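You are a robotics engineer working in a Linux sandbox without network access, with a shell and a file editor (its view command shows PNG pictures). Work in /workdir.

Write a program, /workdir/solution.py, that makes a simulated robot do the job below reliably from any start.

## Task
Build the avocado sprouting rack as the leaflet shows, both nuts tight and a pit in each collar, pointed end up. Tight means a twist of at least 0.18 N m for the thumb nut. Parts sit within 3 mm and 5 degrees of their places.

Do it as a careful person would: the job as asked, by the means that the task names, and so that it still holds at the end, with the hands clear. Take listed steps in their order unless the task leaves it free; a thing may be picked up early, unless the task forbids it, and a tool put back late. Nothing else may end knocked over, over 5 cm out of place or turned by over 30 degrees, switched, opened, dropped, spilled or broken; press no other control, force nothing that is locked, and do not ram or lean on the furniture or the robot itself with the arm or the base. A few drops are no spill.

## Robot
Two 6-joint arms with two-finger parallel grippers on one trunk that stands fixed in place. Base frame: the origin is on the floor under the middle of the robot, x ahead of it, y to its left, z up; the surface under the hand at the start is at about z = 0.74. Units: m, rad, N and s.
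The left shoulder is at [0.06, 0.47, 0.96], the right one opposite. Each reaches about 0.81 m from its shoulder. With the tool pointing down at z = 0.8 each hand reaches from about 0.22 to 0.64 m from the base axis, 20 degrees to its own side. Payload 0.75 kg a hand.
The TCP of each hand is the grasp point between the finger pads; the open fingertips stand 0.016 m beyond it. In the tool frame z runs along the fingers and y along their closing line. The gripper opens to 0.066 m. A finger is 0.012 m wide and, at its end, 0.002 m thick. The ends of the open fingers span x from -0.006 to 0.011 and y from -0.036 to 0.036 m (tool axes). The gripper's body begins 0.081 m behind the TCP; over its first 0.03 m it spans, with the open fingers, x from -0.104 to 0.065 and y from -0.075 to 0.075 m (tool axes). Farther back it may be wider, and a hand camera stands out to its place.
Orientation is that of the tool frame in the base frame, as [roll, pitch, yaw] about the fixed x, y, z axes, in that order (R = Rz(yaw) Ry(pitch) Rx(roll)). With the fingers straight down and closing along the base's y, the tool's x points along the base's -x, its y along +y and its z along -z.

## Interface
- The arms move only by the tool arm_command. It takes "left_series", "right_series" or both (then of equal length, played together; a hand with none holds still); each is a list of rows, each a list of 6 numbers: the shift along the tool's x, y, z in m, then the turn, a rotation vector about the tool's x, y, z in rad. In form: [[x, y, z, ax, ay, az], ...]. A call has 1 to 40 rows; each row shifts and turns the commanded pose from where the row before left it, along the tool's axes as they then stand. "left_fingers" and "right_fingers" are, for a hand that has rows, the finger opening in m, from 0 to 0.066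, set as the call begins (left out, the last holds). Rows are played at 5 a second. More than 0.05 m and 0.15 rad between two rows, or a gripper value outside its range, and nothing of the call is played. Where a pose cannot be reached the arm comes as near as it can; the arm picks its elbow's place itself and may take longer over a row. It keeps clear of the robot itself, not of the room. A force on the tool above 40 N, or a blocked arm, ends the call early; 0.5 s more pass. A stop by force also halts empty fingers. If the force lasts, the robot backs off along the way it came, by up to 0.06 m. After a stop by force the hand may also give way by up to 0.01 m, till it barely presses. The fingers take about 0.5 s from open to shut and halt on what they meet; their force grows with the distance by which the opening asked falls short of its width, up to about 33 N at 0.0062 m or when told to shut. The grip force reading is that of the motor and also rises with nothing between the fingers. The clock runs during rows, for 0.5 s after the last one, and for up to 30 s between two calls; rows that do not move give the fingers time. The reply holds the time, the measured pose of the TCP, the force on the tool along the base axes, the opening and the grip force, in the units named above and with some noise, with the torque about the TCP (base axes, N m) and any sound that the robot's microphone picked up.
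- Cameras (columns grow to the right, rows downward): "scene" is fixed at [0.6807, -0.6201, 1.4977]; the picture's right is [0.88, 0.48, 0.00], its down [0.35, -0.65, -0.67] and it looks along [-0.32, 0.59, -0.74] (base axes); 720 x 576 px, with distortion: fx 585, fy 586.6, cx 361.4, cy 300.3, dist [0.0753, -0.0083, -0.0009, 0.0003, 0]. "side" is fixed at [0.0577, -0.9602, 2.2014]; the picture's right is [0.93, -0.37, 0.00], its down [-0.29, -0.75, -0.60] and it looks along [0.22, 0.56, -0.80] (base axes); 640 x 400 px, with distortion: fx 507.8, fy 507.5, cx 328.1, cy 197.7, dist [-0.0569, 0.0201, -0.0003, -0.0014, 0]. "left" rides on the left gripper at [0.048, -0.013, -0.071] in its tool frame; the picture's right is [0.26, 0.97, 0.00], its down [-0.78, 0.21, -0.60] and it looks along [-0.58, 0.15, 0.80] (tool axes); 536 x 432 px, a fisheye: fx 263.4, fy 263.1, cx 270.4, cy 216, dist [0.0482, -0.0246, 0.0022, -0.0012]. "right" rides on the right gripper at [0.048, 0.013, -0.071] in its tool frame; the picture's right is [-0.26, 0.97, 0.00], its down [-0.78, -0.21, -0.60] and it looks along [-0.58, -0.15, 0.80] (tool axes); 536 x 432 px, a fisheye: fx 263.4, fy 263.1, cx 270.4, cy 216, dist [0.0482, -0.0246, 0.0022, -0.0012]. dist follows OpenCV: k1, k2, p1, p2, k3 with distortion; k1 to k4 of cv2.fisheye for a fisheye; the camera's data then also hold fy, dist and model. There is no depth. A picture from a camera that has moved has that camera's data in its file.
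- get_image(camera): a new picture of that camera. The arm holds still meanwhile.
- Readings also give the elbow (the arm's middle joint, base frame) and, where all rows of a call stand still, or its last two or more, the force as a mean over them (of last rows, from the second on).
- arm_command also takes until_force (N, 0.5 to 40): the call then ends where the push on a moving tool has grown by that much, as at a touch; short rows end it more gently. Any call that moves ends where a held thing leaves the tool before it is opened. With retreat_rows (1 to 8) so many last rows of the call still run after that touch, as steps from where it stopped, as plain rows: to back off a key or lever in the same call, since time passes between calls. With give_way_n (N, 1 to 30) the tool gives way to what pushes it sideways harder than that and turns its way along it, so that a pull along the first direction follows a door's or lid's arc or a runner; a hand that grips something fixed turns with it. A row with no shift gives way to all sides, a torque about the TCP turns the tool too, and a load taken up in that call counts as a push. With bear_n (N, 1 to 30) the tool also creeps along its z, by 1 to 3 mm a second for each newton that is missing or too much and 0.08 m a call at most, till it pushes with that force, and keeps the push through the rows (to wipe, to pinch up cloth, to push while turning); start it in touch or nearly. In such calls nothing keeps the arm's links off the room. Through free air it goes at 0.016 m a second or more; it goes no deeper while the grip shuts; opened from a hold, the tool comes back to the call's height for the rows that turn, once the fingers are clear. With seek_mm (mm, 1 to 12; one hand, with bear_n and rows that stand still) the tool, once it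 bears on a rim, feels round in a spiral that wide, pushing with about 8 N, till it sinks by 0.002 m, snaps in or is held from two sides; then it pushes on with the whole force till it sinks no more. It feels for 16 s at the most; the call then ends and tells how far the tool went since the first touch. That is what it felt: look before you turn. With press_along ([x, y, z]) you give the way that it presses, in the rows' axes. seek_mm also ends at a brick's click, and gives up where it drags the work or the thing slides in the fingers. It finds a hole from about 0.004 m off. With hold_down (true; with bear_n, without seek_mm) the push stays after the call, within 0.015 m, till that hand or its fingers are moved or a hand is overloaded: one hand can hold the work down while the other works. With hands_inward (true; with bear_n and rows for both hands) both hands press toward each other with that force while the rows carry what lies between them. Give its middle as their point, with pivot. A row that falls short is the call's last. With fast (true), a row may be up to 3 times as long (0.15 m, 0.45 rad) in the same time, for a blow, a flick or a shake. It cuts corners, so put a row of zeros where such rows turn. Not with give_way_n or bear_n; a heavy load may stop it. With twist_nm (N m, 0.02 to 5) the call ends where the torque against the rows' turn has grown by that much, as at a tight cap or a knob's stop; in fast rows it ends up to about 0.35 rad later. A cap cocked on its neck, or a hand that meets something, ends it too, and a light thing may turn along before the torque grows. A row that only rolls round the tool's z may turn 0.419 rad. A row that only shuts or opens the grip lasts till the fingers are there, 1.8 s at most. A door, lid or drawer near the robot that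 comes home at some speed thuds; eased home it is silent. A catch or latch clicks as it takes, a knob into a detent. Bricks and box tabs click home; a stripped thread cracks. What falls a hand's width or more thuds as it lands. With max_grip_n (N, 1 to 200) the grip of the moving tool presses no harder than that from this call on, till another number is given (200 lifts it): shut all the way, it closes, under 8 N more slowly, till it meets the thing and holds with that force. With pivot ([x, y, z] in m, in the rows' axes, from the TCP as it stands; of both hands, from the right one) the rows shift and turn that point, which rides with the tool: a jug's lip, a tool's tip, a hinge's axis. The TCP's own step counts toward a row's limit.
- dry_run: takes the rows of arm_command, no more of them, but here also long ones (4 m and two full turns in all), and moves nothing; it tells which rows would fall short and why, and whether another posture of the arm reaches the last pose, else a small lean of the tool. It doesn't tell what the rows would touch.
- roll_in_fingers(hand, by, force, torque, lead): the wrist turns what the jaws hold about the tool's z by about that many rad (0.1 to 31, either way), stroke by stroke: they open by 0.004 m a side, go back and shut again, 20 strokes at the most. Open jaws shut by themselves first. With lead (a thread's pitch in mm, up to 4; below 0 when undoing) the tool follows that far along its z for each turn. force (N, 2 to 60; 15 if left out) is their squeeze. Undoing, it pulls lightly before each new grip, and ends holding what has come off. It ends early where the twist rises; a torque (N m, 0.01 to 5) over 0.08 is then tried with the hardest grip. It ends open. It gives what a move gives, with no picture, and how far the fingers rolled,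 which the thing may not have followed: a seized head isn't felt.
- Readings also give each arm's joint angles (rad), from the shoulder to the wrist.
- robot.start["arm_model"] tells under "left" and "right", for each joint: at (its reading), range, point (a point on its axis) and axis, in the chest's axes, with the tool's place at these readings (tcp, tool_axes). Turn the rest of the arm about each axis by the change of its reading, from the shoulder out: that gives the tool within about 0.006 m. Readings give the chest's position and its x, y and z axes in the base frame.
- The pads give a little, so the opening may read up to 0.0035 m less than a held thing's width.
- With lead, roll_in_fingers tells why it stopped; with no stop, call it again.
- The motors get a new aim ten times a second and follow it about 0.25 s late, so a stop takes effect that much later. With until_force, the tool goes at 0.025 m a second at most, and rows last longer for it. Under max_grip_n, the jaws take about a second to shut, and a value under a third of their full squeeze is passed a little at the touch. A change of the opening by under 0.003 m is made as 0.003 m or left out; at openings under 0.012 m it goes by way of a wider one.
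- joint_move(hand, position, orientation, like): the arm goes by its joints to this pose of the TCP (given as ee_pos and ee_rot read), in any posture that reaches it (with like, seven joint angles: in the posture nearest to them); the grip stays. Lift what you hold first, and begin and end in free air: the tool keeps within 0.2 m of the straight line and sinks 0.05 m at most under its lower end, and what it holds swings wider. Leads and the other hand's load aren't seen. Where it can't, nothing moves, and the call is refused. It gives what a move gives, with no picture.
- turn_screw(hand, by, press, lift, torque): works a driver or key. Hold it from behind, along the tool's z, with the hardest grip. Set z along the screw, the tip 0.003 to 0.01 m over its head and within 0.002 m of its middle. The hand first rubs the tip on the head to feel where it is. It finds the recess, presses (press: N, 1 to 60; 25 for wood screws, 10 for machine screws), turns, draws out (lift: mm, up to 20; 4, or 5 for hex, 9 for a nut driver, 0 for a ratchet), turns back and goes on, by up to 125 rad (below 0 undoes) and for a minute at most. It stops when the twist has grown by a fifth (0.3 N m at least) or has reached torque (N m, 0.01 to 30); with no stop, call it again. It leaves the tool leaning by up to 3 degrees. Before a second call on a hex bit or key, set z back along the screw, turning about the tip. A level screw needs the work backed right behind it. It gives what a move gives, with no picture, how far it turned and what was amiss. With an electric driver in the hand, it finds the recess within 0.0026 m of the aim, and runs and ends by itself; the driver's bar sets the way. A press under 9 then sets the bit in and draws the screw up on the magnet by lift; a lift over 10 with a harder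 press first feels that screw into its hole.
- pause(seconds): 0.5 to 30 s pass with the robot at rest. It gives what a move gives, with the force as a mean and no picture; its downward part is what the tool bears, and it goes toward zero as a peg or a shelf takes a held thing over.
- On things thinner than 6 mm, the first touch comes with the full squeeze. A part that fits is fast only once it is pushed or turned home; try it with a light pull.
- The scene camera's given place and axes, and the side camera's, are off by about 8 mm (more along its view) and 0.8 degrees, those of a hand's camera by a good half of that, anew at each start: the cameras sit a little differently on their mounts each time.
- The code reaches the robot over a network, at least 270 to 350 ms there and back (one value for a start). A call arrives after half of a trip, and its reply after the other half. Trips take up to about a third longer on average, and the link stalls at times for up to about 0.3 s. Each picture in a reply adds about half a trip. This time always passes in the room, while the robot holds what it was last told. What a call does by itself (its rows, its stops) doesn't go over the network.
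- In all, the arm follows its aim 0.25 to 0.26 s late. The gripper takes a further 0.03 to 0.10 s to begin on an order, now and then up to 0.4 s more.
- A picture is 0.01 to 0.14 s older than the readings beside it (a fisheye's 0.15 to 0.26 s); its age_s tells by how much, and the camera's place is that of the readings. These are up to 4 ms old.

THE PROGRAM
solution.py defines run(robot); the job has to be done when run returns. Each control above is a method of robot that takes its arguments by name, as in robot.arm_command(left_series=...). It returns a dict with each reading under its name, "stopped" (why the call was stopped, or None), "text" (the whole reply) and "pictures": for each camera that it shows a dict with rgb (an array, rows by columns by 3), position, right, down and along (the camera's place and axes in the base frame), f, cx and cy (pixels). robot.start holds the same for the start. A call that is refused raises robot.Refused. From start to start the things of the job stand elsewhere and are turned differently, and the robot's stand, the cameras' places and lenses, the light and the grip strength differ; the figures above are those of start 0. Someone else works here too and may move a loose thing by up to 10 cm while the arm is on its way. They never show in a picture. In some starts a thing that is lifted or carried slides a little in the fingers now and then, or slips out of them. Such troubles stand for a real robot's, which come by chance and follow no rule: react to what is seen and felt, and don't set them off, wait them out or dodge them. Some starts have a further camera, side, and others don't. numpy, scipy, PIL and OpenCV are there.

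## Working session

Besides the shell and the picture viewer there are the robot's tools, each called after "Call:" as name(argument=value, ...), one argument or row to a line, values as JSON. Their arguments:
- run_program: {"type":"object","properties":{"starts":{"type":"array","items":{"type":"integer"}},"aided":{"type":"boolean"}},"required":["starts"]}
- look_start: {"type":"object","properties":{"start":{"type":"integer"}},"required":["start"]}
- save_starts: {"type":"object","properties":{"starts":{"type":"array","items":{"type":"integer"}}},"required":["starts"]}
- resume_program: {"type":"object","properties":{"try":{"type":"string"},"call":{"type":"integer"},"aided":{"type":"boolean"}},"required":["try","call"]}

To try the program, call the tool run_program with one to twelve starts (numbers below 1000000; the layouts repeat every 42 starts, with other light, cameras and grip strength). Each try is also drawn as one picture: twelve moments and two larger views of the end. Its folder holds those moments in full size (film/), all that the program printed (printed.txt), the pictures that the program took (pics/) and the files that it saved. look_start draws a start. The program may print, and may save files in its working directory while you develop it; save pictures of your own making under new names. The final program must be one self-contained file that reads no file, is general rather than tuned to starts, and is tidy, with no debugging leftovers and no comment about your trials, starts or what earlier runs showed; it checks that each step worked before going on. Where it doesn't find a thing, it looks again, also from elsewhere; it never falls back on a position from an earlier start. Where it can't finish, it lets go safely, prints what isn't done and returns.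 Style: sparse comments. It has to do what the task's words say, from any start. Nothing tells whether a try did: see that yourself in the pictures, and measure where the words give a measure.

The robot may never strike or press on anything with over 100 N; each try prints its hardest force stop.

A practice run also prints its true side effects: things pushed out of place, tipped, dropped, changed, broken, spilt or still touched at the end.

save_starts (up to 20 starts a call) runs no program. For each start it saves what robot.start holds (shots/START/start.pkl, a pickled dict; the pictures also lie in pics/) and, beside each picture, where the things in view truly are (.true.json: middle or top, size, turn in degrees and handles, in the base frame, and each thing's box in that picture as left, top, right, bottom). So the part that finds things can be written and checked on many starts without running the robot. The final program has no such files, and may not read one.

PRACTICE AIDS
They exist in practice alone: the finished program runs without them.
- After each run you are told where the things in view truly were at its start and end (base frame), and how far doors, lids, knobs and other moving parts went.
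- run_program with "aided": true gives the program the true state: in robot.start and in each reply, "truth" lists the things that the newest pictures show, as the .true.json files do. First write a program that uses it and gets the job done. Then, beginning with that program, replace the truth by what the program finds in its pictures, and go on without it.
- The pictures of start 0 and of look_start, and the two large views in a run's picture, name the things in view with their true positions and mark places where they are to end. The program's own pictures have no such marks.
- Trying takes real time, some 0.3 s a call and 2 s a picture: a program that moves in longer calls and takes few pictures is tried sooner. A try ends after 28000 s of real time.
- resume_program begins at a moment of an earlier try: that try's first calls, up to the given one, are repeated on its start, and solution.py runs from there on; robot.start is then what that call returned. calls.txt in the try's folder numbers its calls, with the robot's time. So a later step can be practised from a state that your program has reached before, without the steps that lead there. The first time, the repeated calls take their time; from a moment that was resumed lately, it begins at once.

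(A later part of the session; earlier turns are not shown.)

```bash
cd /workdir; cat src/a_geom.py src/b_*.py src/c_*.py
```

```text
"""Builds the avocado sprouting rack: posts, rail, nuts, vases, collars, pits."""
import collections
import contextlib
import copy
import functools
import itertools

import cv2
import numpy as np
from scipy.linalg import block_diag
from scipy.spatial import KDTree
from scipy.spatial.transform import Rotation

MM = 1e-3
DEG = np.pi / 180
TABLE = 0.74
UP = np.array([0.0, 0.0, 1.0])
SIDE = {"right": 1, "left": -1}
OTHER = {"right": "left", "left": "right"}
OPEN = 0.066


class Failed(Exception):
    """A step that did not work."""


class NoWay(Failed):
    """A pose that an arm cannot get to."""


class Twisted(Failed):
    """A turn that ended at the twist asked for."""


class Slipped(Failed):
    """A move that ended as the fingers lost what they held."""


class Missing(Failed):
    """A part that the pictures or the fingers don't find where it is thought to be."""

    def __init__(self, thing):
        super().__init__(f"the {name(thing.kind)} is not where it should be")
        self.thing = thing


# ---------------------------------------------------------------- geometry

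def norm(v):
    return np.linalg.norm(v, axis=-1)


def unit(v):
    return v / (norm(v)[..., None] + 1e-12)


def turn(v):
    return cv2.Rodrigues(np.asarray(v, float))[0]


def turn_of(R):
    return Rotation.from_matrix(R).as_rotvec()


def rot_y(a):
    c, s = np.cos(a), np.sin(a)
    return np.array([[c, 0, s], [0, 1, 0], [-s, 0, c]])


def rot_z(a):
    c, s = np.cos(a), np.sin(a)
    return np.array([[c, -s, 0], [s, c, 0], [0, 0, 1]])


def wrap(a, period=2 * np.pi):
    return (a + period / 2) % period - period / 2


class Pose:
    def __init__(self, p=(0, 0, 0), R=np.eye(3)):
        self.p, self.R = np.array(p, float), np.array(R, float)

    def __matmul__(self, other):
        if isinstance(other, Pose):
            return Pose(self.p + self.R @ other.p, self.R @ other.R)
        return np.asarray(other) @ self.R.T + self.p

    @property
    def inv(self):
        return Pose(-self.p @ self.R, self.R.T)

    @property
    def yaw(self):
        return np.arctan2(self.R[1, 0], self.R[0, 0])

    @property
    def lean(self):
        return np.arccos(np.clip(self.R[2, 2], -1, 1))

    def shifted(self, d):
        return Pose(self.p + d, self.R)

    def plus(self, x):
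        return Pose(self.p + x[:3], turn(x[3:]) @ self.R)

    def minus(self, other):
        return np.r_[self.p - other.p, turn_of(self.R @ other.R.T)]

    def change_from(self, other):
        return Pose(self.p, turn(turn_of(self.R @ other.R.T))) @ Pose(-other.p)


def upright(p, yaw=0.0):
    return Pose(p, rot_z(yaw))


def spun(pose, angle, about):
    return upright(about, angle) @ pose.shifted(-about)


def tool_pose(p, heading, tilt=0.0):
    """Fingers down, leaning by tilt towards the heading in which the hand camera looks."""
    return Pose(p, rot_z(heading) @ rot_y(np.pi - tilt))


# ---------------------------------------------------------------- kinematics

UPPER_ARM = np.array([0.06, 0.0, 0.3])
FOREARM = 0.3
HAND = 0.1997
Q_LOW = np.array([-2.9, -1.6, 0.4, -1.9, 0.16, -2.85])
Q_HIGH = np.array([2.9, 1.18, 2.9, 1.9, 2.0, 2.85])


def shoulder(hand):
    return np.array([0.06, -0.47 * SIDE[hand], 0.96])


def chain(hand, q):
    """Tool pose, and a point on and the direction of each joint's axis."""
    R0 = rot_z(q[0])
    R1 = R0 @ rot_y(q[1])
    R2 = R1 @ rot_y(q[2])
    R3 = R2 @ rot_z(q[3])
    R4 = R3 @ rot_y(q[4])
    s = shoulder(hand)
    e = s + R1 @ UPPER_ARM
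    w = e + R2[:, 2] * FOREARM
    axes = np.array([UP, R1[:, 1], R2[:, 1], R3[:, 2], R4[:, 1], R4[:, 2]])
    return Pose(w + R4[:, 2] * HAND, R4 @ rot_z(q[5])), np.array([s, s, e, w, w, w]), axes


def forward(hand, q):
    return chain(hand, q)[0]


def inverse(hand, pose, near=None):
    """Joint angles with the elbow up, or None out of reach."""
    w = pose.p - pose.R[:, 2] * HAND - shoulder(hand)
    a, d = norm(UPPER_ARM), norm(w)
    cos = (d * d - a * a - FOREARM ** 2) / (2 * a * FOREARM)
    if abs(cos) >= 1:
        return None
    bend, offset = np.arccos(cos), np.arctan2(UPPER_ARM[0], UPPER_ARM[2])
    q0 = np.arctan2(w[1], w[0])
    q1 = np.arctan2(norm(w[:2]), w[2]) - np.arctan2(FOREARM * np.sin(bend), a + FOREARM * cos) - offset
    q2 = bend + offset
    M = (rot_z(q0) @ rot_y(q1 + q2)).T @ pose.R
    q = np.array([q0, q1, q2, np.arctan2(M[1, 2], M[0, 2]), np.arccos(np.clip(M[2, 2], -1, 1)),
                  np.arctan2(M[2, 1], -M[2, 0])])
    if near is not None:
        flipped = q * [1, 1, 1, 1, -1, 1] + [0, 0, 0, np.pi, 0, np.pi]
        q = min((near + wrap(c - near) for c in (q, flipped)), key=lambda c: norm(c - near))
    return q


def weight_torque(hand, q):
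    tool, points, axes = chain(hand, q)
    masses = ((1, 0.8, 0.3 * points[1] + 0.7 * points[2]), (2, 0.75, 0.4 * points[2] + 0.6 * points[3]),
              (5, 0.8, points[3] + tool.R @ [-0.01, 0, 0.085]))
    torque = np.zeros(6)
    for link, mass, centre in masses:
        arm = centre - points
        torque += (np.arange(6) <= link) * 9.81 * mass * (axes[:, 1] * arm[:, 0] - axes[:, 0] * arm[:, 1])
    return torque


class ArmErrors:
    """Joint offsets, bending under weight and the camera's seat: what separates reading and truth."""

    SPREAD = np.r_[[0.025, 0.012, 0.012, 0.06, 0.04, 0.04], [1e-4, 0.001, 0.002, 0.01, 0.01, 1e-4],
                   [0.005] * 3, [0.007] * 3]

    def __init__(self, hand, start):
        self.hand, self.x = hand, np.zeros(len(self.SPREAD))
        self.expected, self.spread = self.x.copy(), self.SPREAD.copy()
        self.nominal_mount = tool_reading(start, hand).inv @ camera_reading(start["pictures"][hand])

    def bend(self, q):
        return self.x[:6] + self.x[6:12] * weight_torque(self.hand, q)

    def tool(self, q):
        return forward(self.hand, q + self.bend(q))

    def joints(self, pose, near):
        q = inverse(self.hand, pose, near)
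        return None if q is None else q - self.bend(q)

    @property
    def mount(self):
        return self.nominal_mount.plus(self.x[12:18])

    def camera(self, q):
        return self.tool(q) @ self.mount

    def camera_slopes(self, q):
        tool, points, axes = chain(self.hand, q + self.bend(q))
        joints = np.vstack([np.cross(axes, tool @ self.mount.p - points).T, axes.T])
        return np.hstack([joints, joints * weight_torque(self.hand, q), np.kron(np.eye(2), tool.R)])


def tool_reading(reply, hand):
    return Pose(reply[f"{hand}_ee_pos"], Rotation.from_euler("xyz", reply[f"{hand}_ee_rot"]).as_matrix())


def camera_reading(picture):
    axes = np.array([picture["right"], picture["down"], picture["along"]]).T
    return Pose(picture["position"], Rotation.from_matrix(axes).as_matrix())


# ---------------------------------------------------------------- motion

TIP = np.array([3.4, 0, 15.7]) * MM
FRICTION = np.array([3.5, 9.0, 7.0, 1.0, 0.5, 2.5]) * 1e-3
SAG = np.array([0.0, 2.6, 2.6, 8.0, 8.0, 0.0]) * 1e-3


class Arm:
    """One arm, commanded in true poses; what its motors read is mapped through the calibration."""

    def __init__(self, rig, hand):
        self.rig, self.hand = rig, hand
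        self.errors = ArmErrors(hand, rig.last)
        self.order = self.q - self.sag(self.q)
        self.held = self.hold = self.white = None

    def reading(self, name):
        return self.rig.last[f"{self.hand}_{name}"]

    @property
    def q(self):
        a, s = self.reading("joint angles"), SIDE[self.hand]
        rough = np.array([s * a[0], a[1], a[3], s * a[4], a[5], s * a[6]])
        q = inverse(self.hand, tool_reading(self.rig.last, self.hand), rough)
        return rough if q is None else q

    @property
    def pose(self):
        return self.errors.tool(self.q)

    @property
    def width(self):
        return self.reading("grip_width")

    @property
    def holding(self):
        return self.width > 0.4 * self.held.shape.box[1, 1] + 4 * MM

    @property
    def lead(self):
        """How far the motors' aim lies ahead of the joints: taken up by friction, or pressing."""
        return self.order - self.q + self.sag(self.q)

    @property
    def body(self):
        return Thing("hand", gripper(round(self.width / MM)), self.pose)

    @property
    def limbs(self):
        return [self.body, forearm(self.hand, self.q)]

    def bulk(self):
        """Points on the hand and on what it holds, in the tool frame, and the room that each needs."""
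        hand = self.body.shape
        load = self.hold.inv @ self.held.shape.hull if self.held else np.zeros((0, 3))
        return np.vstack([hand.points, load]), np.r_[hand.room, np.zeros(len(load))]

    def sag(self, q):
        return SAG * weight_torque(self.hand, q)

    def joints(self, pose, near=None):
        q = self.errors.joints(pose, self.q if near is None else near)
        if q is None:
            raise Failed(f"out of the {self.hand} arm's reach")
        return q

    def send(self, orders, fingers=None, **options):
        rows, longest = [], np.array([0.036, 0.125]) * (3 if options.get("fast") else 1)
        for a, b in zip([self.order, *orders], orders):
            for n in itertools.count(1):
                poses = [forward(self.hand, q) for q in np.linspace(a, b, n + 1)]
                steps = np.array([np.r_[s.p, turn_of(s.R)] for s in (c.inv @ d for c, d in zip(poses, poses[1:]))])
                if (norm(steps.reshape(-1, 2, 3)) < longest).all():
                    break
            rows += steps.tolist()
        if fingers is not None:
            options[f"{self.hand}_fingers"] = float(np.clip(fingers, 0, OPEN))
        self.order = orders[-1]
        for first in range(0, len(rows), 40):
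            reply = self.rig.call("arm_command", **{f"{self.hand}_series": rows[first:first + 40]}, **options)
            if reply["stopped"]:
                self.order = self.q - self.sag(self.q)
                stop = Twisted if "torque grew" in reply["stopped"] else Slipped if "left the tool" in reply["stopped"] else Failed
                raise stop(f"the {self.hand} arm {reply['stopped']}")

    def follow(self, path, free=True, **options):
        """Runs through joint angles, leading each joint by its friction."""
        q, lead, orders = self.q, np.clip(self.lead, -FRICTION, FRICTION), []
        for ahead in path:
            lead = np.clip(lead + 8 * (ahead - q), -FRICTION, FRICTION)
            q = ahead
            orders.append(q + lead - self.sag(q))
        self.send(orders + orders[-1:], **options)
        if free:
            self.rest()

    def rest(self):
        """In free air no more than friction can hold a joint back."""
        self.order = self.order - self.lead + np.clip(self.lead, -1.3 * FRICTION - 0.003, 1.3 * FRICTION + 0.003)

    def trace(self, poses, **options):
        self.follow(list(itertools.accumulate(poses, lambda q, pose: self.joints(pose, q), initial=self.q))[1:], **options)

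    def move(self, goal, step=0.02, **options):
        start, change = self.pose, goal.minus(self.pose)
        n = 1 + int(max(norm(change[:3]) / step, norm(change[3:]) / (4 * step)))
        self.trace([start.plus(change * i / n) for i in range(1, n + 1)], **options)

    def rise(self, height, step=0.02, **options):
        self.move(within_reach(self.hand, self.pose.shifted(UP * height)), step, **options)

    def settle(self, goal, tolerance, points=TIP[None], tries=8):
        """Creeps up on a pose close by, till points of the tool are level with it within the tolerance."""
        lead = np.clip(self.lead, -FRICTION, FRICTION)
        for _ in range(tries):
            if norm((goal @ points - self.pose @ points) * [1, 1, 0.35]).max() < tolerance:
                break
            error = self.joints(goal) - self.q
            wanted = np.where(abs(error) > 1.5e-3, np.sign(error) * FRICTION, lead)
            self.send([self.order + 0.7 * error + 0.8 * (wanted - lead)] * 2)
            lead = wanted
        say('      settled', _, ((self.pose @ points - goal @ points) / MM).round(1).ravel())  # dev

    def relax(self):
        """Stops pressing, without moving."""
        self.send([self.q - self.sag(self.q) + np.clip(self.lead, -FRICTION, FRICTION) * 0.3] * 2)

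    def fingers(self, width, rows=3, **options):
        self.send([self.order] * rows, fingers=width, **options)


class Rig:
    """The robot and its latest readings."""

    def __init__(self, robot):
        self.robot, self.last = robot, robot.start
        self.arms = {hand: Arm(self, hand) for hand in SIDE}

    def call(self, name, **arguments):
        try:
            reply = getattr(self.robot, name)(**arguments)
        except self.robot.Refused as refusal:
            raise Failed(f"{name} was refused: {refusal}") from None
        if "left_ee_pos" in reply:
            self.last = reply
            for arm in self.arms.values():
                if arm.held:
                    arm.held.pose = arm.pose @ arm.hold.inv
        return reply

    def picture(self, camera):
        return self.call("get_image", camera=camera)["pictures"][camera]
```

```bash
cd /workdir; cat src/d_view.py src/e_slam.py src/f_shapes.py src/f_shapez.py
```

```text
# ---------------------------------------------------------------- pictures

# Sections of a finger in the tool frame: z, x from, x to, and y from, y to beyond half the opening.
FINGER = np.array([[15.7, -1.5, 8.3, -0.2, 2], [0, -7, 11.3, 1.4, 8.5], [-15, -12.5, 14.3, 2.9, 15],
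                   [-27, -18, 16.5, 4.1, 20], [-38, -28, 24.5, 5.3, 25], [-48, -28, 24, 6.3, 28],
                   [-73, -23, 19, 7, 30]]) * MM
FINGER_EDGES = np.array([[[-1.5, -0.17, 15.7], [-19.8, 4.96, -34.3]], [[0, -0.17, 15.7], [6.7, -0.17, 15.7]],
                         [[8.24, 1.93, 15.7], [14.25, 15, -14.3]]]) * MM


def finger_corners(width):
    """Corners of both fingers' sections: (finger, section, corner, xyz)."""
    one = FINGER[:, [[1, 3, 0], [1, 4, 0], [2, 4, 0], [2, 3, 0]]] + [0, width / 2, 0]
    return np.array([one, one * [1, -1, 1]])


class View:
    """A hand camera's picture with its lens and its pose."""

    def __init__(self, picture, arm):
        self.rgb = np.ascontiguousarray(picture["rgb"], np.float32)
        self.focal = np.array([picture["f"], picture["fy"]])
        self.middle = np.array([picture["cx"], picture["cy"]])
        self.dist = picture["dist"]
        self.hand, self.width, self.white = arm.hand, arm.width, arm.white
        q = inverse(arm.hand, camera_reading(picture) @ arm.errors.nominal_mount.inv, arm.q)
        self.q = arm.q if q is None else q
        self.pose = arm.errors.camera(self.q)
        self.blocked = arm.rig.arms[OTHER[arm.hand]].body
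        self.mask(arm.errors.mount)

    def stretch(self, angle):
        k, a2 = self.dist, angle * angle
        return 1 + a2 * (k[0] + a2 * (k[1] + a2 * (k[2] + a2 * k[3])))

    def pixels(self, local):
        r = np.hypot(local[..., 0], local[..., 1]) + 1e-12
        angle = np.arctan2(r, local[..., 2])
        return self.middle + self.focal * local[..., :2] * (angle * self.stretch(np.minimum(angle, 1.4)) / r)[..., None]

    def project(self, points):
        return self.pixels((points - self.pose.p) @ self.pose.R)

    def rays(self, pixels):
        xy = (pixels - self.middle) / self.focal
        r = angle = norm(xy) + 1e-12
        for _ in range(6):
            angle = r / self.stretch(angle)
        return np.concatenate([xy * (np.sin(angle) / r)[..., None], np.cos(angle)[..., None]], -1)

    def mask(self, mount, margin=3):
        """Marks the pixels that show neither the fingers nor the lens's dark corners."""
        free = np.zeros(self.rgb.shape[:2], np.uint8)
        cv2.circle(free, np.int32(self.middle), int(1.09 * self.focal[0]), 1, -1)
        corners = finger_corners(self.width)
        rings = np.concatenate([corners, (corners + np.roll(corners, 1, 2)) / 2], 2)
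        for finger in self.pixels(mount.inv @ rings):
            for pair in zip(finger, finger[1:]):
                cv2.fillConvexPoly(free, cv2.convexHull(np.int32(np.concatenate(pair) + 0.5)), 0)
        free[-25:] = 0
        self.free = cv2.erode(free, np.ones((2 * margin + 1,) * 2, np.uint8), borderValue=0)

    def shows(self, pixels):
        at = np.clip(pixels + 0.5, 0, np.array(self.free.shape[::-1]) - 1).astype(int)
        return self.free[at[..., 1], at[..., 0]] > 0

    def colours(self, pixels):
        flat = np.float32(pixels).reshape(-1, 2)
        rows = np.resize(flat, (len(flat) // 256 + 1, 256, 2))
        colours = cv2.remap(self.rgb, rows, None, cv2.INTER_LINEAR).reshape(-1, 3)
        return colours[:len(flat)].reshape(*pixels.shape[:-1], 3)


class Edges:
    """The contrast across the picture of a model's edges, up to some pixels to either side."""

    def __init__(self, view, points, tangents, reach):
        self.view, self.points, self.reach = view, points, reach
        self.at = view.project(points)
        moved = (view.project(points[:, None] + 1e-5 * np.eye(3)) - self.at[:, None]) / 1e-5
        along = unit(np.einsum("nij,ni->nj", moved, tangents))
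        self.across = along[:, ::-1] * [1, -1]
        self.slopes = np.einsum("nij,nj->ni", moved, self.across)
        line = self.at[:, None] + np.arange(-reach - 2, reach + 3)[:, None] * self.across[:, None]
        strip = view.colours(line[:, :, None] + np.array([-1.5, 0, 1.5])[:, None] * along[:, None, None]).mean(2)
        self.contrast = norm(strip[:, 2:] - strip[:, :-2]) / (norm(strip).mean(1, keepdims=True) + 40)

    def by_pose(self, origin):
        return np.hstack([self.slopes, np.cross(self.points - origin, self.slopes)])

    def nearest(self):
        """Offset in pixels and strength, from 0 to 1, of the likeliest edge for each point."""
        before, here, after = self.contrast[:, :-2], self.contrast[:, 1:-1], self.contrast[:, 2:]
        offsets = np.arange(-self.reach, self.reach + 1)
        strength = (here >= before) * (here > after) * here ** 2 / (here ** 2 + 0.06 ** 2)
        best = np.arange(len(here)), (strength * np.sqrt(here) * np.exp(-2 * (offsets / self.reach) ** 2)).argmax(1)
        a, b, c = before[best], here[best], after[best]
        return offsets[best[1]] + np.clip((c - a) / (2 * (2 * b - a - c) + 1e-9), -0.5, 0.5), strength[best]


def finger_equations(view, mount, reach):
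    """Normal equations in the camera's seat from the outlines of the open fingers."""
    view.pose = mount
    lines = np.concatenate([(FINGER_EDGES + [0, view.width / 2, 0]) * [1, s, 1] for s in (1, -1)])
    points = np.linspace(lines[:, 0], lines[:, 1], 14)[1:-1].reshape(-1, 3)
    edges = Edges(view, points, np.tile(lines[:, 1] - lines[:, 0], (12, 1)), reach)
    offset, strength = edges.nearest()
    J, weight = edges.by_pose(mount.p), strength / (0.35 ** 2 + (2 * offset / reach) ** 2)
    return J.T * weight @ J, J.T @ (weight * offset)


# ---------------------------------------------------------------- self-calibration

POSE_NOISE = np.array([0.3 * MM] * 3 + [0.08 * DEG] * 3)


def features(view):
    grey = (255 * (cv2.cvtColor(view.rgb, cv2.COLOR_RGB2GRAY) / 255) ** 0.7).astype(np.uint8)
    sift = cv2.SIFT_create(900, contrastThreshold=0.012, edgeThreshold=8, enable_precise_upscale=True)
    points, looks = sift.detectAndCompute(grey, cv2.erode(view.free, np.ones((25, 25), np.uint8)))
    if not points:
        return np.zeros((0, 3)), np.zeros((0, 128), np.float32)
    return view.rays(np.array([p.pt for p in points])), np.sqrt(looks / (looks.sum(1, keepdims=True) + 1e-6))


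def matches(a, b):
    if min(len(a), len(b)) < 10:
        return np.zeros((2, 0), int)
    distance = np.sqrt(np.maximum(2 - 2 * a @ b.T, 0))
    best, two = distance.argmin(1), np.partition(distance, 1, axis=1)
    good = np.flatnonzero((two[:, 0] < 0.8 * two[:, 1]) & (distance.argmin(0)[best] == np.arange(len(a))))
    return np.array([good, best[good]])


def sight_errors(R, p, rays, points):
    """Angles between rays and the points they should meet, with slopes by camera pose and by point."""
    side = unit(np.cross(rays, [0.0, 1.0, 0.0]))
    across = np.einsum("nij,nkj->nki", R, np.stack([side, np.cross(rays, side)], 1))
    offset = points - p
    by_point = across / norm(offset)[:, None, None]
    by_pose = np.concatenate([-by_point, np.cross(across, unit(offset)[:, None])], 2)
    return np.einsum("nki,ni->nk", by_point, offset), by_pose, by_point


class Calibration:
    """Finds both arms' errors, and landmarks in the room, from pictures taken all over the table."""

    def __init__(self, views, errors):
        self.views, self.errors = views, errors
        self.noise = np.zeros((len(views), 6))
        self.fingers = {hand: self.blend([v for v in views if v.hand == hand]) for hand in SIDE}
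        self.rays, self.looks = zip(*map(features, views))
        self.follow(self.align_pairs())
        self.adjust()
        for view in views:
            view.mask(errors[view.hand].mount)

    @staticmethod
    def blend(views):
        """A picture in which only the dark fingers stay sharp."""
        view = copy.copy(views[0])
        view.rgb = np.float32(np.percentile([v.rgb for v in views], 80, axis=0))
        return view

    def cameras(self):
        for view, noise in zip(self.views, self.noise):
            view.pose = self.errors[view.hand].camera(view.q).plus(noise)
        return np.array([v.pose.R for v in self.views]), np.array([v.pose.p for v in self.views])

    def update(self, normal, gradient, reach=0):
        """One Gauss-Newton step from normal equations in the camera poses; returns their change."""
        n, k = len(self.views), len(ArmErrors.SPREAD)
        slopes = np.hstack([np.zeros((6 * n, 2 * k)), np.eye(6 * n)])
        for i, view in enumerate(self.views):
            first = k * list(SIDE).index(view.hand)
            slopes[6 * i:6 * i + 6, first:first + k] = self.errors[view.hand].camera_slopes(view.q)
        spread = np.concatenate([self.errors[h].spread for h in SIDE] + [np.tile(POSE_NOISE, n)])
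        now = np.concatenate([self.errors[h].x - self.errors[h].expected for h in SIDE] + [self.noise.ravel()])
        normal, gradient = slopes.T @ normal @ slopes + np.diag(spread ** -2), slopes.T @ gradient + now / spread ** 2
        for i, hand in enumerate(SIDE if reach else ()):
            seat = slice(i * k + k - 6, i * k + k)
            more = finger_equations(self.fingers[hand], self.errors[hand].mount, reach)
            normal[seat, seat] += more[0]
            gradient[seat] += more[1]
        step = -spread * np.linalg.solve(normal * spread * spread[:, None], gradient * spread)
        for i, hand in enumerate(SIDE):
            self.errors[hand].x += step[i * k:i * k + k]
        self.noise += step[2 * k:].reshape(n, 6)
        return (slopes @ step).reshape(n, 6)

    def align_pairs(self):
        """Makes matched rays meet; returns the matches that do."""
        n = len(self.views)
        pairs = [(i, j, matches(self.looks[i], self.looks[j])) for i in range(n) for j in range(i)
                 if 0.02 < norm(self.views[i].pose.p - self.views[j].pose.p) < 0.4]
        pairs = [pair for pair in pairs if pair[2].shape[1] >= 12]
        for scale in np.geomspace(0.05, 0.002, 9):
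            R, p = self.cameras()
            normal, gradient, good = np.zeros((6 * n, 6 * n)), np.zeros(6 * n), []
            for i, j, (a, b) in pairs:
                u, v = self.rays[i][a] @ R[i].T, self.rays[j][b] @ R[j].T
                length, line = norm(p[j] - p[i]), unit(p[j] - p[i])
                error = np.cross(u, v) @ line
                shift = (np.cross(u, v) - error[:, None] * line) / length
                J = np.hstack([-shift, np.cross(u, np.cross(v, line)), shift, np.cross(v, np.cross(line, u))])
                weight = 0.3 / (scale ** 2 + error ** 2)
                at = np.r_[6 * i:6 * i + 6, 6 * j:6 * j + 6]
                normal[np.ix_(at, at)] += J.T * weight @ J
                gradient[at] += J.T @ (weight * error)
                good += [((i, x), (j, y)) for x, y in zip(a[abs(error) < scale * 1.5], b[abs(error) < scale * 1.5])]
            self.update(normal, gradient)
        return good

    def follow(self, good):
        """Joins matches into landmarks that at least three pictures show."""
        groups = {}
        for a, b in good:
            first, second = groups.setdefault(a, {a}), groups.setdefault(b, {b})
            if first is not second and not {i for i, _ in first} & {i for i, _ in second}:
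                first |= second
                groups.update(dict.fromkeys(second, first))
        R, p = self.cameras()
        points, seen = [], []
        for group in {id(g): g for g in groups.values() if len(g) >= 3}.values():
            views = [i for i, _ in group]
            rays = np.array([R[i] @ self.rays[i][k] for i, k in group])
            across = np.eye(3) - rays[:, :, None] * rays[:, None]
            if np.linalg.eigvalsh(across.sum(0))[0] > 0.02:
                point = np.linalg.solve(across.sum(0), np.einsum("nij,nj->i", across, p[views]))
                if norm(unit(point - p[views]) - rays).max() < 0.02:
                    seen += [(i, k, len(points)) for i, k in group]
                    points.append(point)
        if len(points) < 60:
            raise Failed("the hand cameras show too little to calibrate the arms")
        self.points, self.seen = np.array(points), np.array(seen)

    def adjust(self):
        view, _, point = self.seen.T
        rays = np.array([self.rays[i][k] for i, k, _ in self.seen])
        n, m = len(self.views), len(self.points)
        for reach in (0, 0, 0, 20, 12, 6, 3, 3):
            R, p = self.cameras()
            error, by_pose, by_point = sight_errors(R[view], p[view], rays, self.points[point])
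            weight = 1 / (0.0015 ** 2 + (error ** 2).sum(1))
            J = np.concatenate([by_pose, by_point, error[..., None]], 2)
            blocks = np.einsum("n,nki,nkj->nij", weight, J, J)
            own, shared, mixed = np.zeros((n, 10, 10)), np.zeros((m, 10, 10)), np.zeros((m, n, 6, 3))
            np.add.at(own, view, blocks)
            np.add.at(shared, point, blocks)
            mixed[point, view] = blocks[:, :6, 6:9]
            mixed = mixed.reshape(m, 6 * n, 3)
            loose = np.linalg.inv(shared[:, 6:9, 6:9] + np.eye(3))
            carried = mixed @ loose
            normal = block_diag(*own[:, :6, :6]) - np.tensordot(carried, mixed, ([0, 2], [0, 2]))
            gradient = own[:, :6, 9].ravel() - np.einsum("mik,mk->i", carried, shared[:, 6:9, 9])
            change = self.update(normal, gradient, reach).ravel()
            self.points -= np.einsum("mij,mj->mi", loose, shared[:, 6:9, 9] + change @ mixed)
        self.cameras()
        self.error, self.loose = norm(error), loose


# ---------------------------------------------------------------- shapes

class Sweep:
    """A solid or a hole whose section, round, square or a board's, grows by a margin that changes with height."""

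    def __init__(self, section, profile, x=0.0, hole=False):
        self.section, self.x, self.hole = section, x * MM, hole
        self.margin, self.z = np.array(profile, float).T * MM
        self.board = None if isinstance(section, str) else np.array(section, float) * MM

    def ring(self):
        if self.board is not None:
            half = np.vstack([self.board[::-1], self.board * [-1, 1]])
            points = np.vstack([half, -half])
            a = unit(np.roll(points, -1, 0) - points)[:, ::-1] * [1, -1]
            b = np.roll(a, 1, 0)
            return points, (a + b) / (1 + (a * b).sum(1))[:, None]
        if self.section == "square":
            return np.zeros((4, 2)), np.array([[1.0, 1], [-1, 1], [-1, -1], [1, -1]])
        a = np.linspace(0, 2 * np.pi, 48, endpoint=False)
        return np.zeros((48, 2)), np.c_[np.cos(a), np.sin(a)] * 1.001

    def edges(self):
        """Both ends of each edge and the normals of the faces that meet in it."""
        points, outward = self.ring()
        flat = points + outward * self.margin[:, None, None] + [self.x, 0]
        corners = np.dstack([flat, np.broadcast_to(self.z[:, None], flat.shape[:2])])
        onward = np.roll(corners, -1, 1)
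        faces = unit(np.cross(onward[:-1] - corners[1:], onward[1:] - corners[:-1])) * (-1 if self.hole else 1)
        cap = np.broadcast_to(UP, faces[:1].shape)
        capped = np.concatenate([-cap, faces, cap])
        rings = np.stack([corners, onward, capped[:-1], capped[1:]], 2)
        seams = np.stack([corners[:-1], corners[1:], faces, np.roll(faces, 1, 1)], 2)
        return np.concatenate([rings, seams]).reshape(-1, 4, 3)

    def distance(self, points):
        x, y, z = abs(points[..., 0] - self.x), abs(points[..., 1]), points[..., 2]
        if self.board is not None:
            side = np.maximum(y - np.interp(x, *self.board.T), x - self.board[-1, 0])
        else:
            side = np.maximum(x, y) if self.section == "square" else np.hypot(x, y)
        side = side - np.interp(z, self.z, self.margin)
        ends = np.maximum(self.z[0] - z, z - self.z[-1])
        if self.hole:
            return np.maximum(side, ends - MM)
        return np.hypot(np.maximum(side, 0), np.maximum(ends, 0)) + np.minimum(np.maximum(side, ends), 0)


class Shape:
    """A part, standing on z = 0, with points along all its edges."""

    def __init__(self, *sweeps, spacing=2 * MM):
        self.sweeps = sweeps
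        edges = np.concatenate([s.edges() for s in sweeps])
        length = norm(edges[:, 1] - edges[:, 0])
        count = np.ceil(length / spacing).astype(int)
        a, b, *normals = np.repeat(edges, count, 0).transpose(1, 0, 2)
        share = np.concatenate([(np.arange(n) + 0.5) / n for n in count])
        self.points, self.tangents, self.normals = a + share[:, None] * (b - a), unit(b - a), np.array(normals)
        self.lengths = np.repeat(length / count, count)
        self.sharp = (self.normals[0] * self.normals[1]).sum(1) < np.cos(35 * DEG)
        self.box = np.array([self.points.min(0), self.points.max(0)])
        self.height = self.box[1, 2]
        self.hull = self.points[np.unique(self.points // (6 * MM), axis=0, return_index=True)[1]]
        inside = np.random.default_rng(0).uniform(*self.box, (3000, 3))
        self.inside = inside[self.distance(inside) < -MM][:100]

    def distance(self, points, holes=True):
        d = np.min([s.distance(points) for s in self.sweeps if not s.hole], 0)
        return np.max([d] + [-s.distance(points) for s in self.sweeps if s.hole and holes], 0)

    def outline(self, eye):
        """Indices of the points on creases that face the eye and on the silhouette."""
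        front = np.einsum("kni,ni->kn", self.normals, eye - self.points) > 0
        return np.flatnonzero((front[0] != front[1]) | (self.sharp & front[0]))

    def hides(self, points, eye):
        rays, enter, leave = crossing(self.box, points, eye)
        hidden = enter < leave
        steps = enter[hidden, None] + (leave - enter)[hidden, None] * np.linspace(0, 1, 20) ** 1.5
        hidden[hidden] = (self.distance(points[hidden, None] + steps[..., None] * rays[hidden, None]) < -0.25 * MM).any(1)
        return hidden


def crossing(box, points, eye):
    """The rays from points to the eye, and where they enter and leave a box."""
    rays = unit(eye - points)
    bounds = (box[:, None] - points) / (rays + 1e-12)
    return rays, np.maximum(bounds.min(0).max(1), 1.2 * MM), np.minimum(bounds.max(0).min(1), norm(eye - points))


class Gripper:
    """A gripper's bulk at an opening in mm: boxes, and points on them with the room that each needs."""

    BODY = np.array([[[-22, -77, -97], [30, 77, -73]], [[30, -32, -100], [66, 32, -69]], [[-104, -28, -138], [-60, 28, -94]],
                     [[-60, -25, -133], [20, 25, -97]], [[-45, -45, -245], [45, 45, -132]]]) * MM

    def __init__(self, opening):
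        corners = finger_corners(opening * MM)
        rings = np.linspace(corners[:, :-1], corners[:, 1:], 4, axis=2)
        slices = np.concatenate([rings[:, :, :-1], rings[:, :, 1:]], 3).reshape(-1, 8, 3)
        self.boxes = np.concatenate([self.BODY, np.stack([slices.min(1), slices.max(1)], 1)])
        self.box = np.array([self.boxes.min((0, 1)), self.boxes.max((0, 1))])
        points = [np.linspace(rings, np.roll(rings, 1, 3), 3, endpoint=False).reshape(-1, 3)]
        for low, high in self.BODY:
            inside = np.stack(np.meshgrid(*(np.linspace(a, b, 2 + int((b - a) / 0.016)) for a, b in zip(low, high))), -1)
            points.append(inside[((inside == low) | (inside == high)).any(-1)])
        self.points = np.concatenate(points)
        self.room = np.interp(self.points[:, 2], [-0.07, -0.02, 0.01], [7 * MM, 1.5 * MM, 0])

    def distance(self, points):
        beyond = np.maximum(self.boxes[:, 0] - points[:, None], points[:, None] - self.boxes[:, 1])
        return norm(np.maximum(beyond, 0)).min(1)

    def hides(self, points, eye):
        return np.any([np.less(*crossing(box + [[-1.5 * MM], [1.5 * MM]], points, eye)[1:]) for box in self.boxes], 0)


gripper = functools.cache(Gripper)


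SLOTS = np.array([-99, -33, 33, 99])
SOCKETS = np.array([-152, 152])

# In mm, as the cameras see them: chamfers are left out.
BASE = Shape(Sweep([(164, 39), (168.2, 37.9), (171.3, 34.8), (172.4, 30.6)], [(0, 0), (0, 20.7)]),
             *(Sweep("round", [(23.5, 16), (23.5, 20.7)], x, hole=True) for x in SLOTS),
             *(Sweep("square", [(7.5, 5.5), (7.5, 20.7)], x, hole=True) for x in SOCKETS))
RAIL = Shape(Sweep([(118, 29.9), (140, 14.9), (166, 14.9), (170, 10.8)], [(0, 0.5), (0, 10.6)]),
             *(Sweep("round", [(23, 0.5), (23, 10.6)], x, hole=True) for x in SLOTS),
             *(Sweep("round", [(3.3, 0.5), (3.3, 10.6)], x, hole=True) for x in SOCKETS))
POST = Shape(Sweep("square", [(6.8, 0.3), (6.8, 15), (9.8, 15), (9.8, 74.3)]), Sweep("round", [(2.5, 74.3), (2.5, 96)]))
LIMB = Shape(Sweep("round", [(40, 0), (40, 320)]), spacing=40 * MM)
HOLDER = Shape(Sweep([(60, 20), (60.1, 19.9)], [(0, -4), (0, 15)]))
NUT = Shape(Sweep("round", [(8.3, 0), (8.3, 7.2), (12.2, 7.2), (12.2, 19.7)]), Sweep("round", [(3.1, 0), (3.1, 19.7)], hole=True))
VASE = Shape(Sweep("round", [(21.9, 0), (21.9, 109.7)]), Sweep("round", [(19.8, 5), (19.8, 109.7)], hole=True))
COLLAR = Shape(Sweep("round", [(17.4, 0), (17.4, 8.2), (27.5, 8.2), (27.5, 19.6)]),
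               Sweep("round", [(12.7, 0), (12.7, 10), (21.2, 19.6)], hole=True))
PIT = Shape(Sweep("round", [(7, 0), (12.4, 2.5), (15.5, 7), (17.1, 12), (17.5, 18), (16.6, 25), (13.6, 32), (9.2, 38.5),
                            (4.8, 42.5), (1, 44.5)]))
```

```bash
cd /workdir; cat src/g_fit.py src/h_find.py
```

```text
# ---------------------------------------------------------------- fitting shapes to pictures

DICE = np.random.default_rng(0).normal(size=(1500, 6)) * np.linspace(0, 1.3, 1500)[:, None]


def spread(shift, angle, frame=np.eye(3), lever=np.zeros(3)):
    """Square root of a pose's covariance, from spreads in mm and degrees along a frame's axes and about a pivot."""
    root = np.kron(np.eye(2), frame) * np.r_[np.ones(3) * shift * MM, np.ones(3) * angle * DEG]
    root[:3] += np.cross(root[3:], lever, axis=0)
    return root


class Thing:
    """A shape at a pose, with the number of edge points that its last fit saw, the share it met, and its colour's."""

    DETAIL = 130

    def __init__(self, kind, shape, pose):
        self.kind, self.shape, self.pose = kind, shape, pose
        self.support = self.seen = self.tint = 0.0
        self.seat = None

    @property
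    def middle(self):
        return self.pose @ self.shape.box.mean(0)

    @property
    def hull(self):
        return self.pose @ self.shape.hull

    @property
    def merit(self):
        return self.support + 0.3 * min(self.tint, 0.6)

    @property
    def present(self):
        return self.seen >= 25 and self.support > 0.35 and self.merit > 0.5

    @property
    def gone(self):
        return self.seen >= 80 and self.merit < 0.42

    def distance(self, points):
        return self.shape.distance(self.pose.inv @ points)

    def hides(self, points, eye):
        return self.shape.hides(self.pose.inv @ points, self.pose.inv @ eye)

    def outline(self, view, others=(), most=260):
        """Points and tangents, in its own frame, of the edges that a view should show."""
        shape, eye = self.shape, self.pose.inv @ view.pose.p
        at = shape.outline(eye)
        at = at[view.shows(view.project(self.pose @ shape.points[at]))]
        rays = eye - shape.points[at]
        pixels = view.focal[0] * shape.lengths[at] * norm(np.cross(shape.tangents[at], rays)) / norm(rays) ** 2
        at = at[np.diff(np.cumsum(pixels) // max(2.5, pixels.sum() / most), prepend=0) > 0]
        for thing in [self, view.blocked] + [t for t in others if t is not self]:
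            at = at[~thing.hides(self.pose @ shape.points[at], view.pose.p)]
        return shape.points[at], shape.tangents[at]

    def edges(self, view, outline, reach):
        return Edges(view, self.pose @ outline[0], outline[1] @ self.pose.R.T, reach)

    def outlines(self, views, others):
        found = [(view, self.outline(view, others)) for view in views]
        return [(view, outline) for view, outline in found if len(outline[0]) >= 6]


class Sketch(Thing):
    """The edges that one view should show of several things, to be fitted as a whole about a pivot."""

    DETAIL = 300

    def __init__(self, things, pivot, view, others):
        super().__init__("sketch", None, Pose(pivot))
        lines = [(thing.pose, *thing.outline(view, others)) for thing in things]
        self.points = np.vstack([pose @ points - pivot for pose, points, _ in lines])
        self.tangents = np.vstack([tangents @ pose.R.T for pose, _, tangents in lines])

    def outline(self, view, others=()):
        return self.points, self.tangents


def search(thing, views, root, others=()):
    """Moves a thing to where its edges best meet those in the pictures, trying poses all over the given spread."""
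    start = thing.pose
    for scale in (1, 0.5, 0.22, 0.1):
        trials = scale * DICE @ root.T
        score = -0.5 * (np.linalg.solve(root, (trials + thing.pose.minus(start)).T) ** 2).sum(0)
        for view, outline in thing.outlines(views, others):
            outline = [o[::1 + len(o) // thing.DETAIL] for o in outline]
            shifts = thing.edges(view, outline, 1).by_pose(thing.pose.p) @ trials.T
            size = np.percentile(abs(shifts[:, -100:]), 70)
            reach = int(min(3 * size + 3, 60))
            contrast = thing.edges(view, outline, reach).contrast
            merit = cv2.GaussianBlur(contrast ** 2 / (contrast ** 2 + 0.12 ** 2), (0, 1), max(0.6, size / 7))
            merit = np.pad(merit - merit.mean(1, keepdims=True), ((0, 0), (1, 1)))
            at = np.clip(shifts + reach + 2.5, 0, 2 * reach + 4).astype(int)
            score += 0.7 * np.take_along_axis(merit, at, 1).sum(0)
        thing.pose = thing.pose.plus(trials[score.argmax()])


def refine(roots, views, others=()):
    """Fits things, each within its spread, to the edges; all views but the first may give way a little."""
    bodies = list(roots) + list(views)
    before = [b.pose for b in bodies]
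    loose = [*roots.values(), spread(0.01, 0.01), *[spread(1.5, 0.25)] * (len(views) - 1)]
    prior = block_diag(*[np.linalg.inv(root @ root.T) for root in loose])
    for reach in (6, 4, 3, 3, 3):
        if reach != 4:
            outlines = {thing: thing.outlines(views, others) for thing in roots}
        normal, gradient = prior.copy(), prior @ np.concatenate([b.pose.minus(p) for b, p in zip(bodies, before)])
        for i, thing in enumerate(roots):
            thing.support = thing.seen = 0
            for view, outline in outlines[thing]:
                edges = thing.edges(view, outline, reach)
                offset, strength = edges.nearest()
                J = np.hstack([edges.by_pose(thing.pose.p), -edges.by_pose(view.pose.p)])
                weight = 0.3 * strength / (0.4 ** 2 + (1.5 * offset / reach) ** 2) / (1 + (offset / reach) ** 2 * 4)
                at = np.r_[6 * i + np.arange(6), 6 * bodies.index(view) + np.arange(6)]
                normal[np.ix_(at, at)] += J.T * weight @ J
                gradient[at] -= J.T @ (weight * offset)
                thing.support += (strength * np.exp(-offset ** 2)).sum()
                thing.seen += len(offset)
            thing.support /= max(thing.seen, 1)
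        for body, step in zip(bodies, np.linalg.solve(normal, -gradient).reshape(-1, 6)):
            body.pose = body.pose.plus(step)


# ---------------------------------------------------------------- finding things

# Each material's range of tones (log red/green, log blue/green, log green, all against the table's), and its blur.
TONES = {"table": ((0, 0, 0.1), (0.02, 0, -0.3), 0.04),
         "base": ((0.12, -0.08, -0.6), (0.14, -0.1, -1.2), 0.05),
         "rail": ((0.36, -0.23, -0.6), (0.5, -0.39, -1.3), 0.045),
         "post": ((0.43, -0.56, -0.45), (0.51, -0.7, -0.85), 0.045),
         "nut": ((0.38, -0.9, 0), (0.5, -1.5, -0.8), 0.16),
         "vase": ((-0.3, -0.3, -0.9), (0.08, -0.5, -0.7), 0.17),
         "pit": ((0.52, -0.47, -0.6), (0.59, -0.63, -1.1), 0.045),
         "red": ((0.8, -0.2, -0.7), (1.5, -0.55, -1.5), 0.15),
         "blue": ((0, 0.27, -0.5), (-0.45, 0.58, -1.15), 0.11),
         "yellow": ((0.33, -0.9, 0), (0.4, -2.2, -0.4), 0.14),
         "white": ((0.13, -0.1, 0.3), (0.17, -0.15, 0.1), 0.045)}
COLLARS = ("yellow", "blue", "white", "red")
SHAPES = {"base": BASE, "rail": RAIL, "post": POST, "nut": NUT, "vase": VASE, "pit": PIT, **dict.fromkeys(COLLARS, COLLAR)}
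BENCH = np.array([[0.2, -0.62], [0.76, 0.54]])
CELL = 2.5 * MM
SLACK = 2


def name(kind):
    return f"{kind} collar" if kind in COLLARS else kind


def grid(low, high, z, cell=CELL):
    x, y = np.meshgrid(np.arange(low[0], high[0], cell), np.arange(low[1], high[1], cell), indexing="ij")
    return np.dstack([x, y, np.full_like(x, z)])


def table_colour(views):
    points = grid((0.38, -0.2), (0.62, 0.2), TABLE, 0.01).reshape(-1, 3)
    colours = np.concatenate([v.colours(v.project(points))[v.shows(v.project(points))] for v in views])
    blue = colours[:, 2] - colours[:, 0] / 2
    return np.median(colours[blue > np.median(blue)], 0)


def likeness(kind, points, views, others=(), slack=1):
    """How much, from 0 to 1, the pictures show a material at each point."""
    a, b, blur = TONES[kind]
    scale = np.array([blur, blur, 0.25]) * slack
    flat = points.reshape(-1, 3)
    total, count = np.zeros(len(flat)), np.full(len(flat), 0.1)
    for view in views:
        offset = flat - view.pose.p
        at = np.flatnonzero((offset @ view.pose.R[:, 2] > 0.4 * norm(offset)) & (norm(offset) < 0.45))
        pixels = view.project(flat[at])
        shown = view.shows(pixels)
        for thing in others:
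            shown[shown] = ~thing.hides(flat[at[shown]], view.pose.p)
        at = at[shown]
        light = np.log((view.colours(pixels[shown]) + 8) / (view.white + 8))
        tone, line = (light[:, [0, 2, 1]] - light[:, 1:2] * [1, 1, 0] - a) / scale, np.subtract(b, a) / scale
        miss = tone - np.clip(tone @ line / (line @ line), 0, 1)[:, None] * line
        weight = (0.25 / np.maximum(norm(offset[at]), 0.15)) ** 2
        total[at] += weight * np.exp(-0.5 * (miss ** 2).sum(1))
        count[at] += weight
    return (total / count).reshape(points.shape[:-1])


def resting(shape, R, place):
    """The pose of a shape that is turned so and lies on a place."""
    middle = R @ shape.box.mean(0)
    return Pose(place - np.r_[middle[:2], (shape.points @ R[2]).min()], R)


def on_side(step):
    return [rot_z(a * DEG) @ rot_y(np.pi / 2) for a in range(0, 360, step)]


def stances(shape, fallen):
    """The ways a shape can rest, each in all its turns."""
    if shape in (BASE, RAIL):
        return [[rot_z(a * DEG) for a in range(-180, 0, 4)]]
    ways = [[rot_z(a * DEG) for a in range(0, 90 if shape is POST else 1, 15)], on_side(15), [rot_y(np.pi)]]
    return ways[:1 if not fallen else 2 if shape in (POST, PIT) else 3]


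def candidates(kind, turns, height, maps):
    """Yields the poses at which a thing's colour fills its shape and ends there, the best first."""
    shape, scores = SHAPES[kind], []
    poses = [resting(shape, R, UP * height) for R in turns]
    for pose in poses:
        corners = pose @ shape.hull
        size, radius = np.ptp(corners[:, 2]), (abs(corners[:, :2]).max(0) // CELL + 6) * CELL
        score, levels = 1, (0.8,) if size < 0.03 else (0.3, 0.7) if size < 0.1 else (0.08, 0.5, 0.92)
        for z in (round(height + share * size, 3) for share in levels):
            distance = shape.distance(pose.inv @ grid(-radius, radius + CELL / 2, z), holes=shape is not VASE)
            inside, around = distance < 0, (distance > 3 * MM) & (distance < 12 * MM)
            match = cv2.filter2D(maps(z), -1, inside / inside.sum() - around / around.sum(), borderType=cv2.BORDER_CONSTANT)
            score = score * np.maximum(match, 0) ** (1 / len(levels))
        scores.append(score)
    best, which, places = np.max(scores, 0), np.argmax(scores, 0), grid(*BENCH, 0)
    while best.max() > 0.04:
        at = np.unravel_index(best.argmax(), best.shape)
        yield poses[which[at]].shifted(places[at])
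        best[norm(places - places[at]) < max(0.018, shape.box[1, 1])] = 0


def nearest(views, point, count=8):
    """Copies of the closest views that show a point."""
    showing = [view for view in views if view.shows(view.project(point))]
    return [copy.copy(view) for view in sorted(showing, key=lambda view: norm(view.pose.p - point))[:count]]


def tint(thing, views, others):
    """How much the pictures show a thing's colour where it is thought to be."""
    shares = likeness(thing.kind, thing.pose @ thing.shape.inside, views, [t for t in others if t is not thing], 2)
    return np.sort(shares)[len(shares) // 2:].mean()


def overlaps(thing, others):
    points = thing.pose @ thing.shape.inside
    return any((other.shape.distance(other.pose.inv @ points, holes=other.shape is not VASE) < 0).mean() > 0.35
               for other in others if other is not thing)


def verify(guess, tilt, views, others):
    """Fits of a guessed thing, also turned in the ways that its colour does not tell apart."""
    lying, fits = 0.5 < guess.pose.lean < 2.6, []
    for yaw in (0, 180) if lying else (0, 30, -30) if guess.shape is POST else (0,):
        thing = Thing(guess.kind, guess.shape, spun(guess.pose, yaw * DEG, guess.middle))
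        close, lever = nearest(views, thing.middle), thing.pose.p - thing.middle
        if len(close) >= 3:
            angle = 8 if lying else tilt
            search(thing, close, spread([7, 7, 4], [angle, angle, 8], lever=lever), others)
            refine({thing: spread(3, [2 * angle, 2 * angle, 3], lever=lever)}, close, others)
            thing.tint = tint(thing, close, others)
            fits.append(thing)
    return fits


def find(kind, count, heights, fallen, views, others):
    """Fits of things of a kind at the places, apart from the known ones, that look most like them."""
    maps = functools.cache(lambda z: likeness(kind, grid(*BENCH, z), views, slack=SLACK))
    fits = []
    for turns, height in itertools.product(stances(SHAPES[kind], fallen), heights):
        guesses = (Thing(kind, SHAPES[kind], pose) for pose in candidates(kind, turns, height, maps))
        for guess in itertools.islice((guess for guess in guesses if not overlaps(guess, others)), count):
            fits += verify(guess, 0.5, views, others)
    return fits
```

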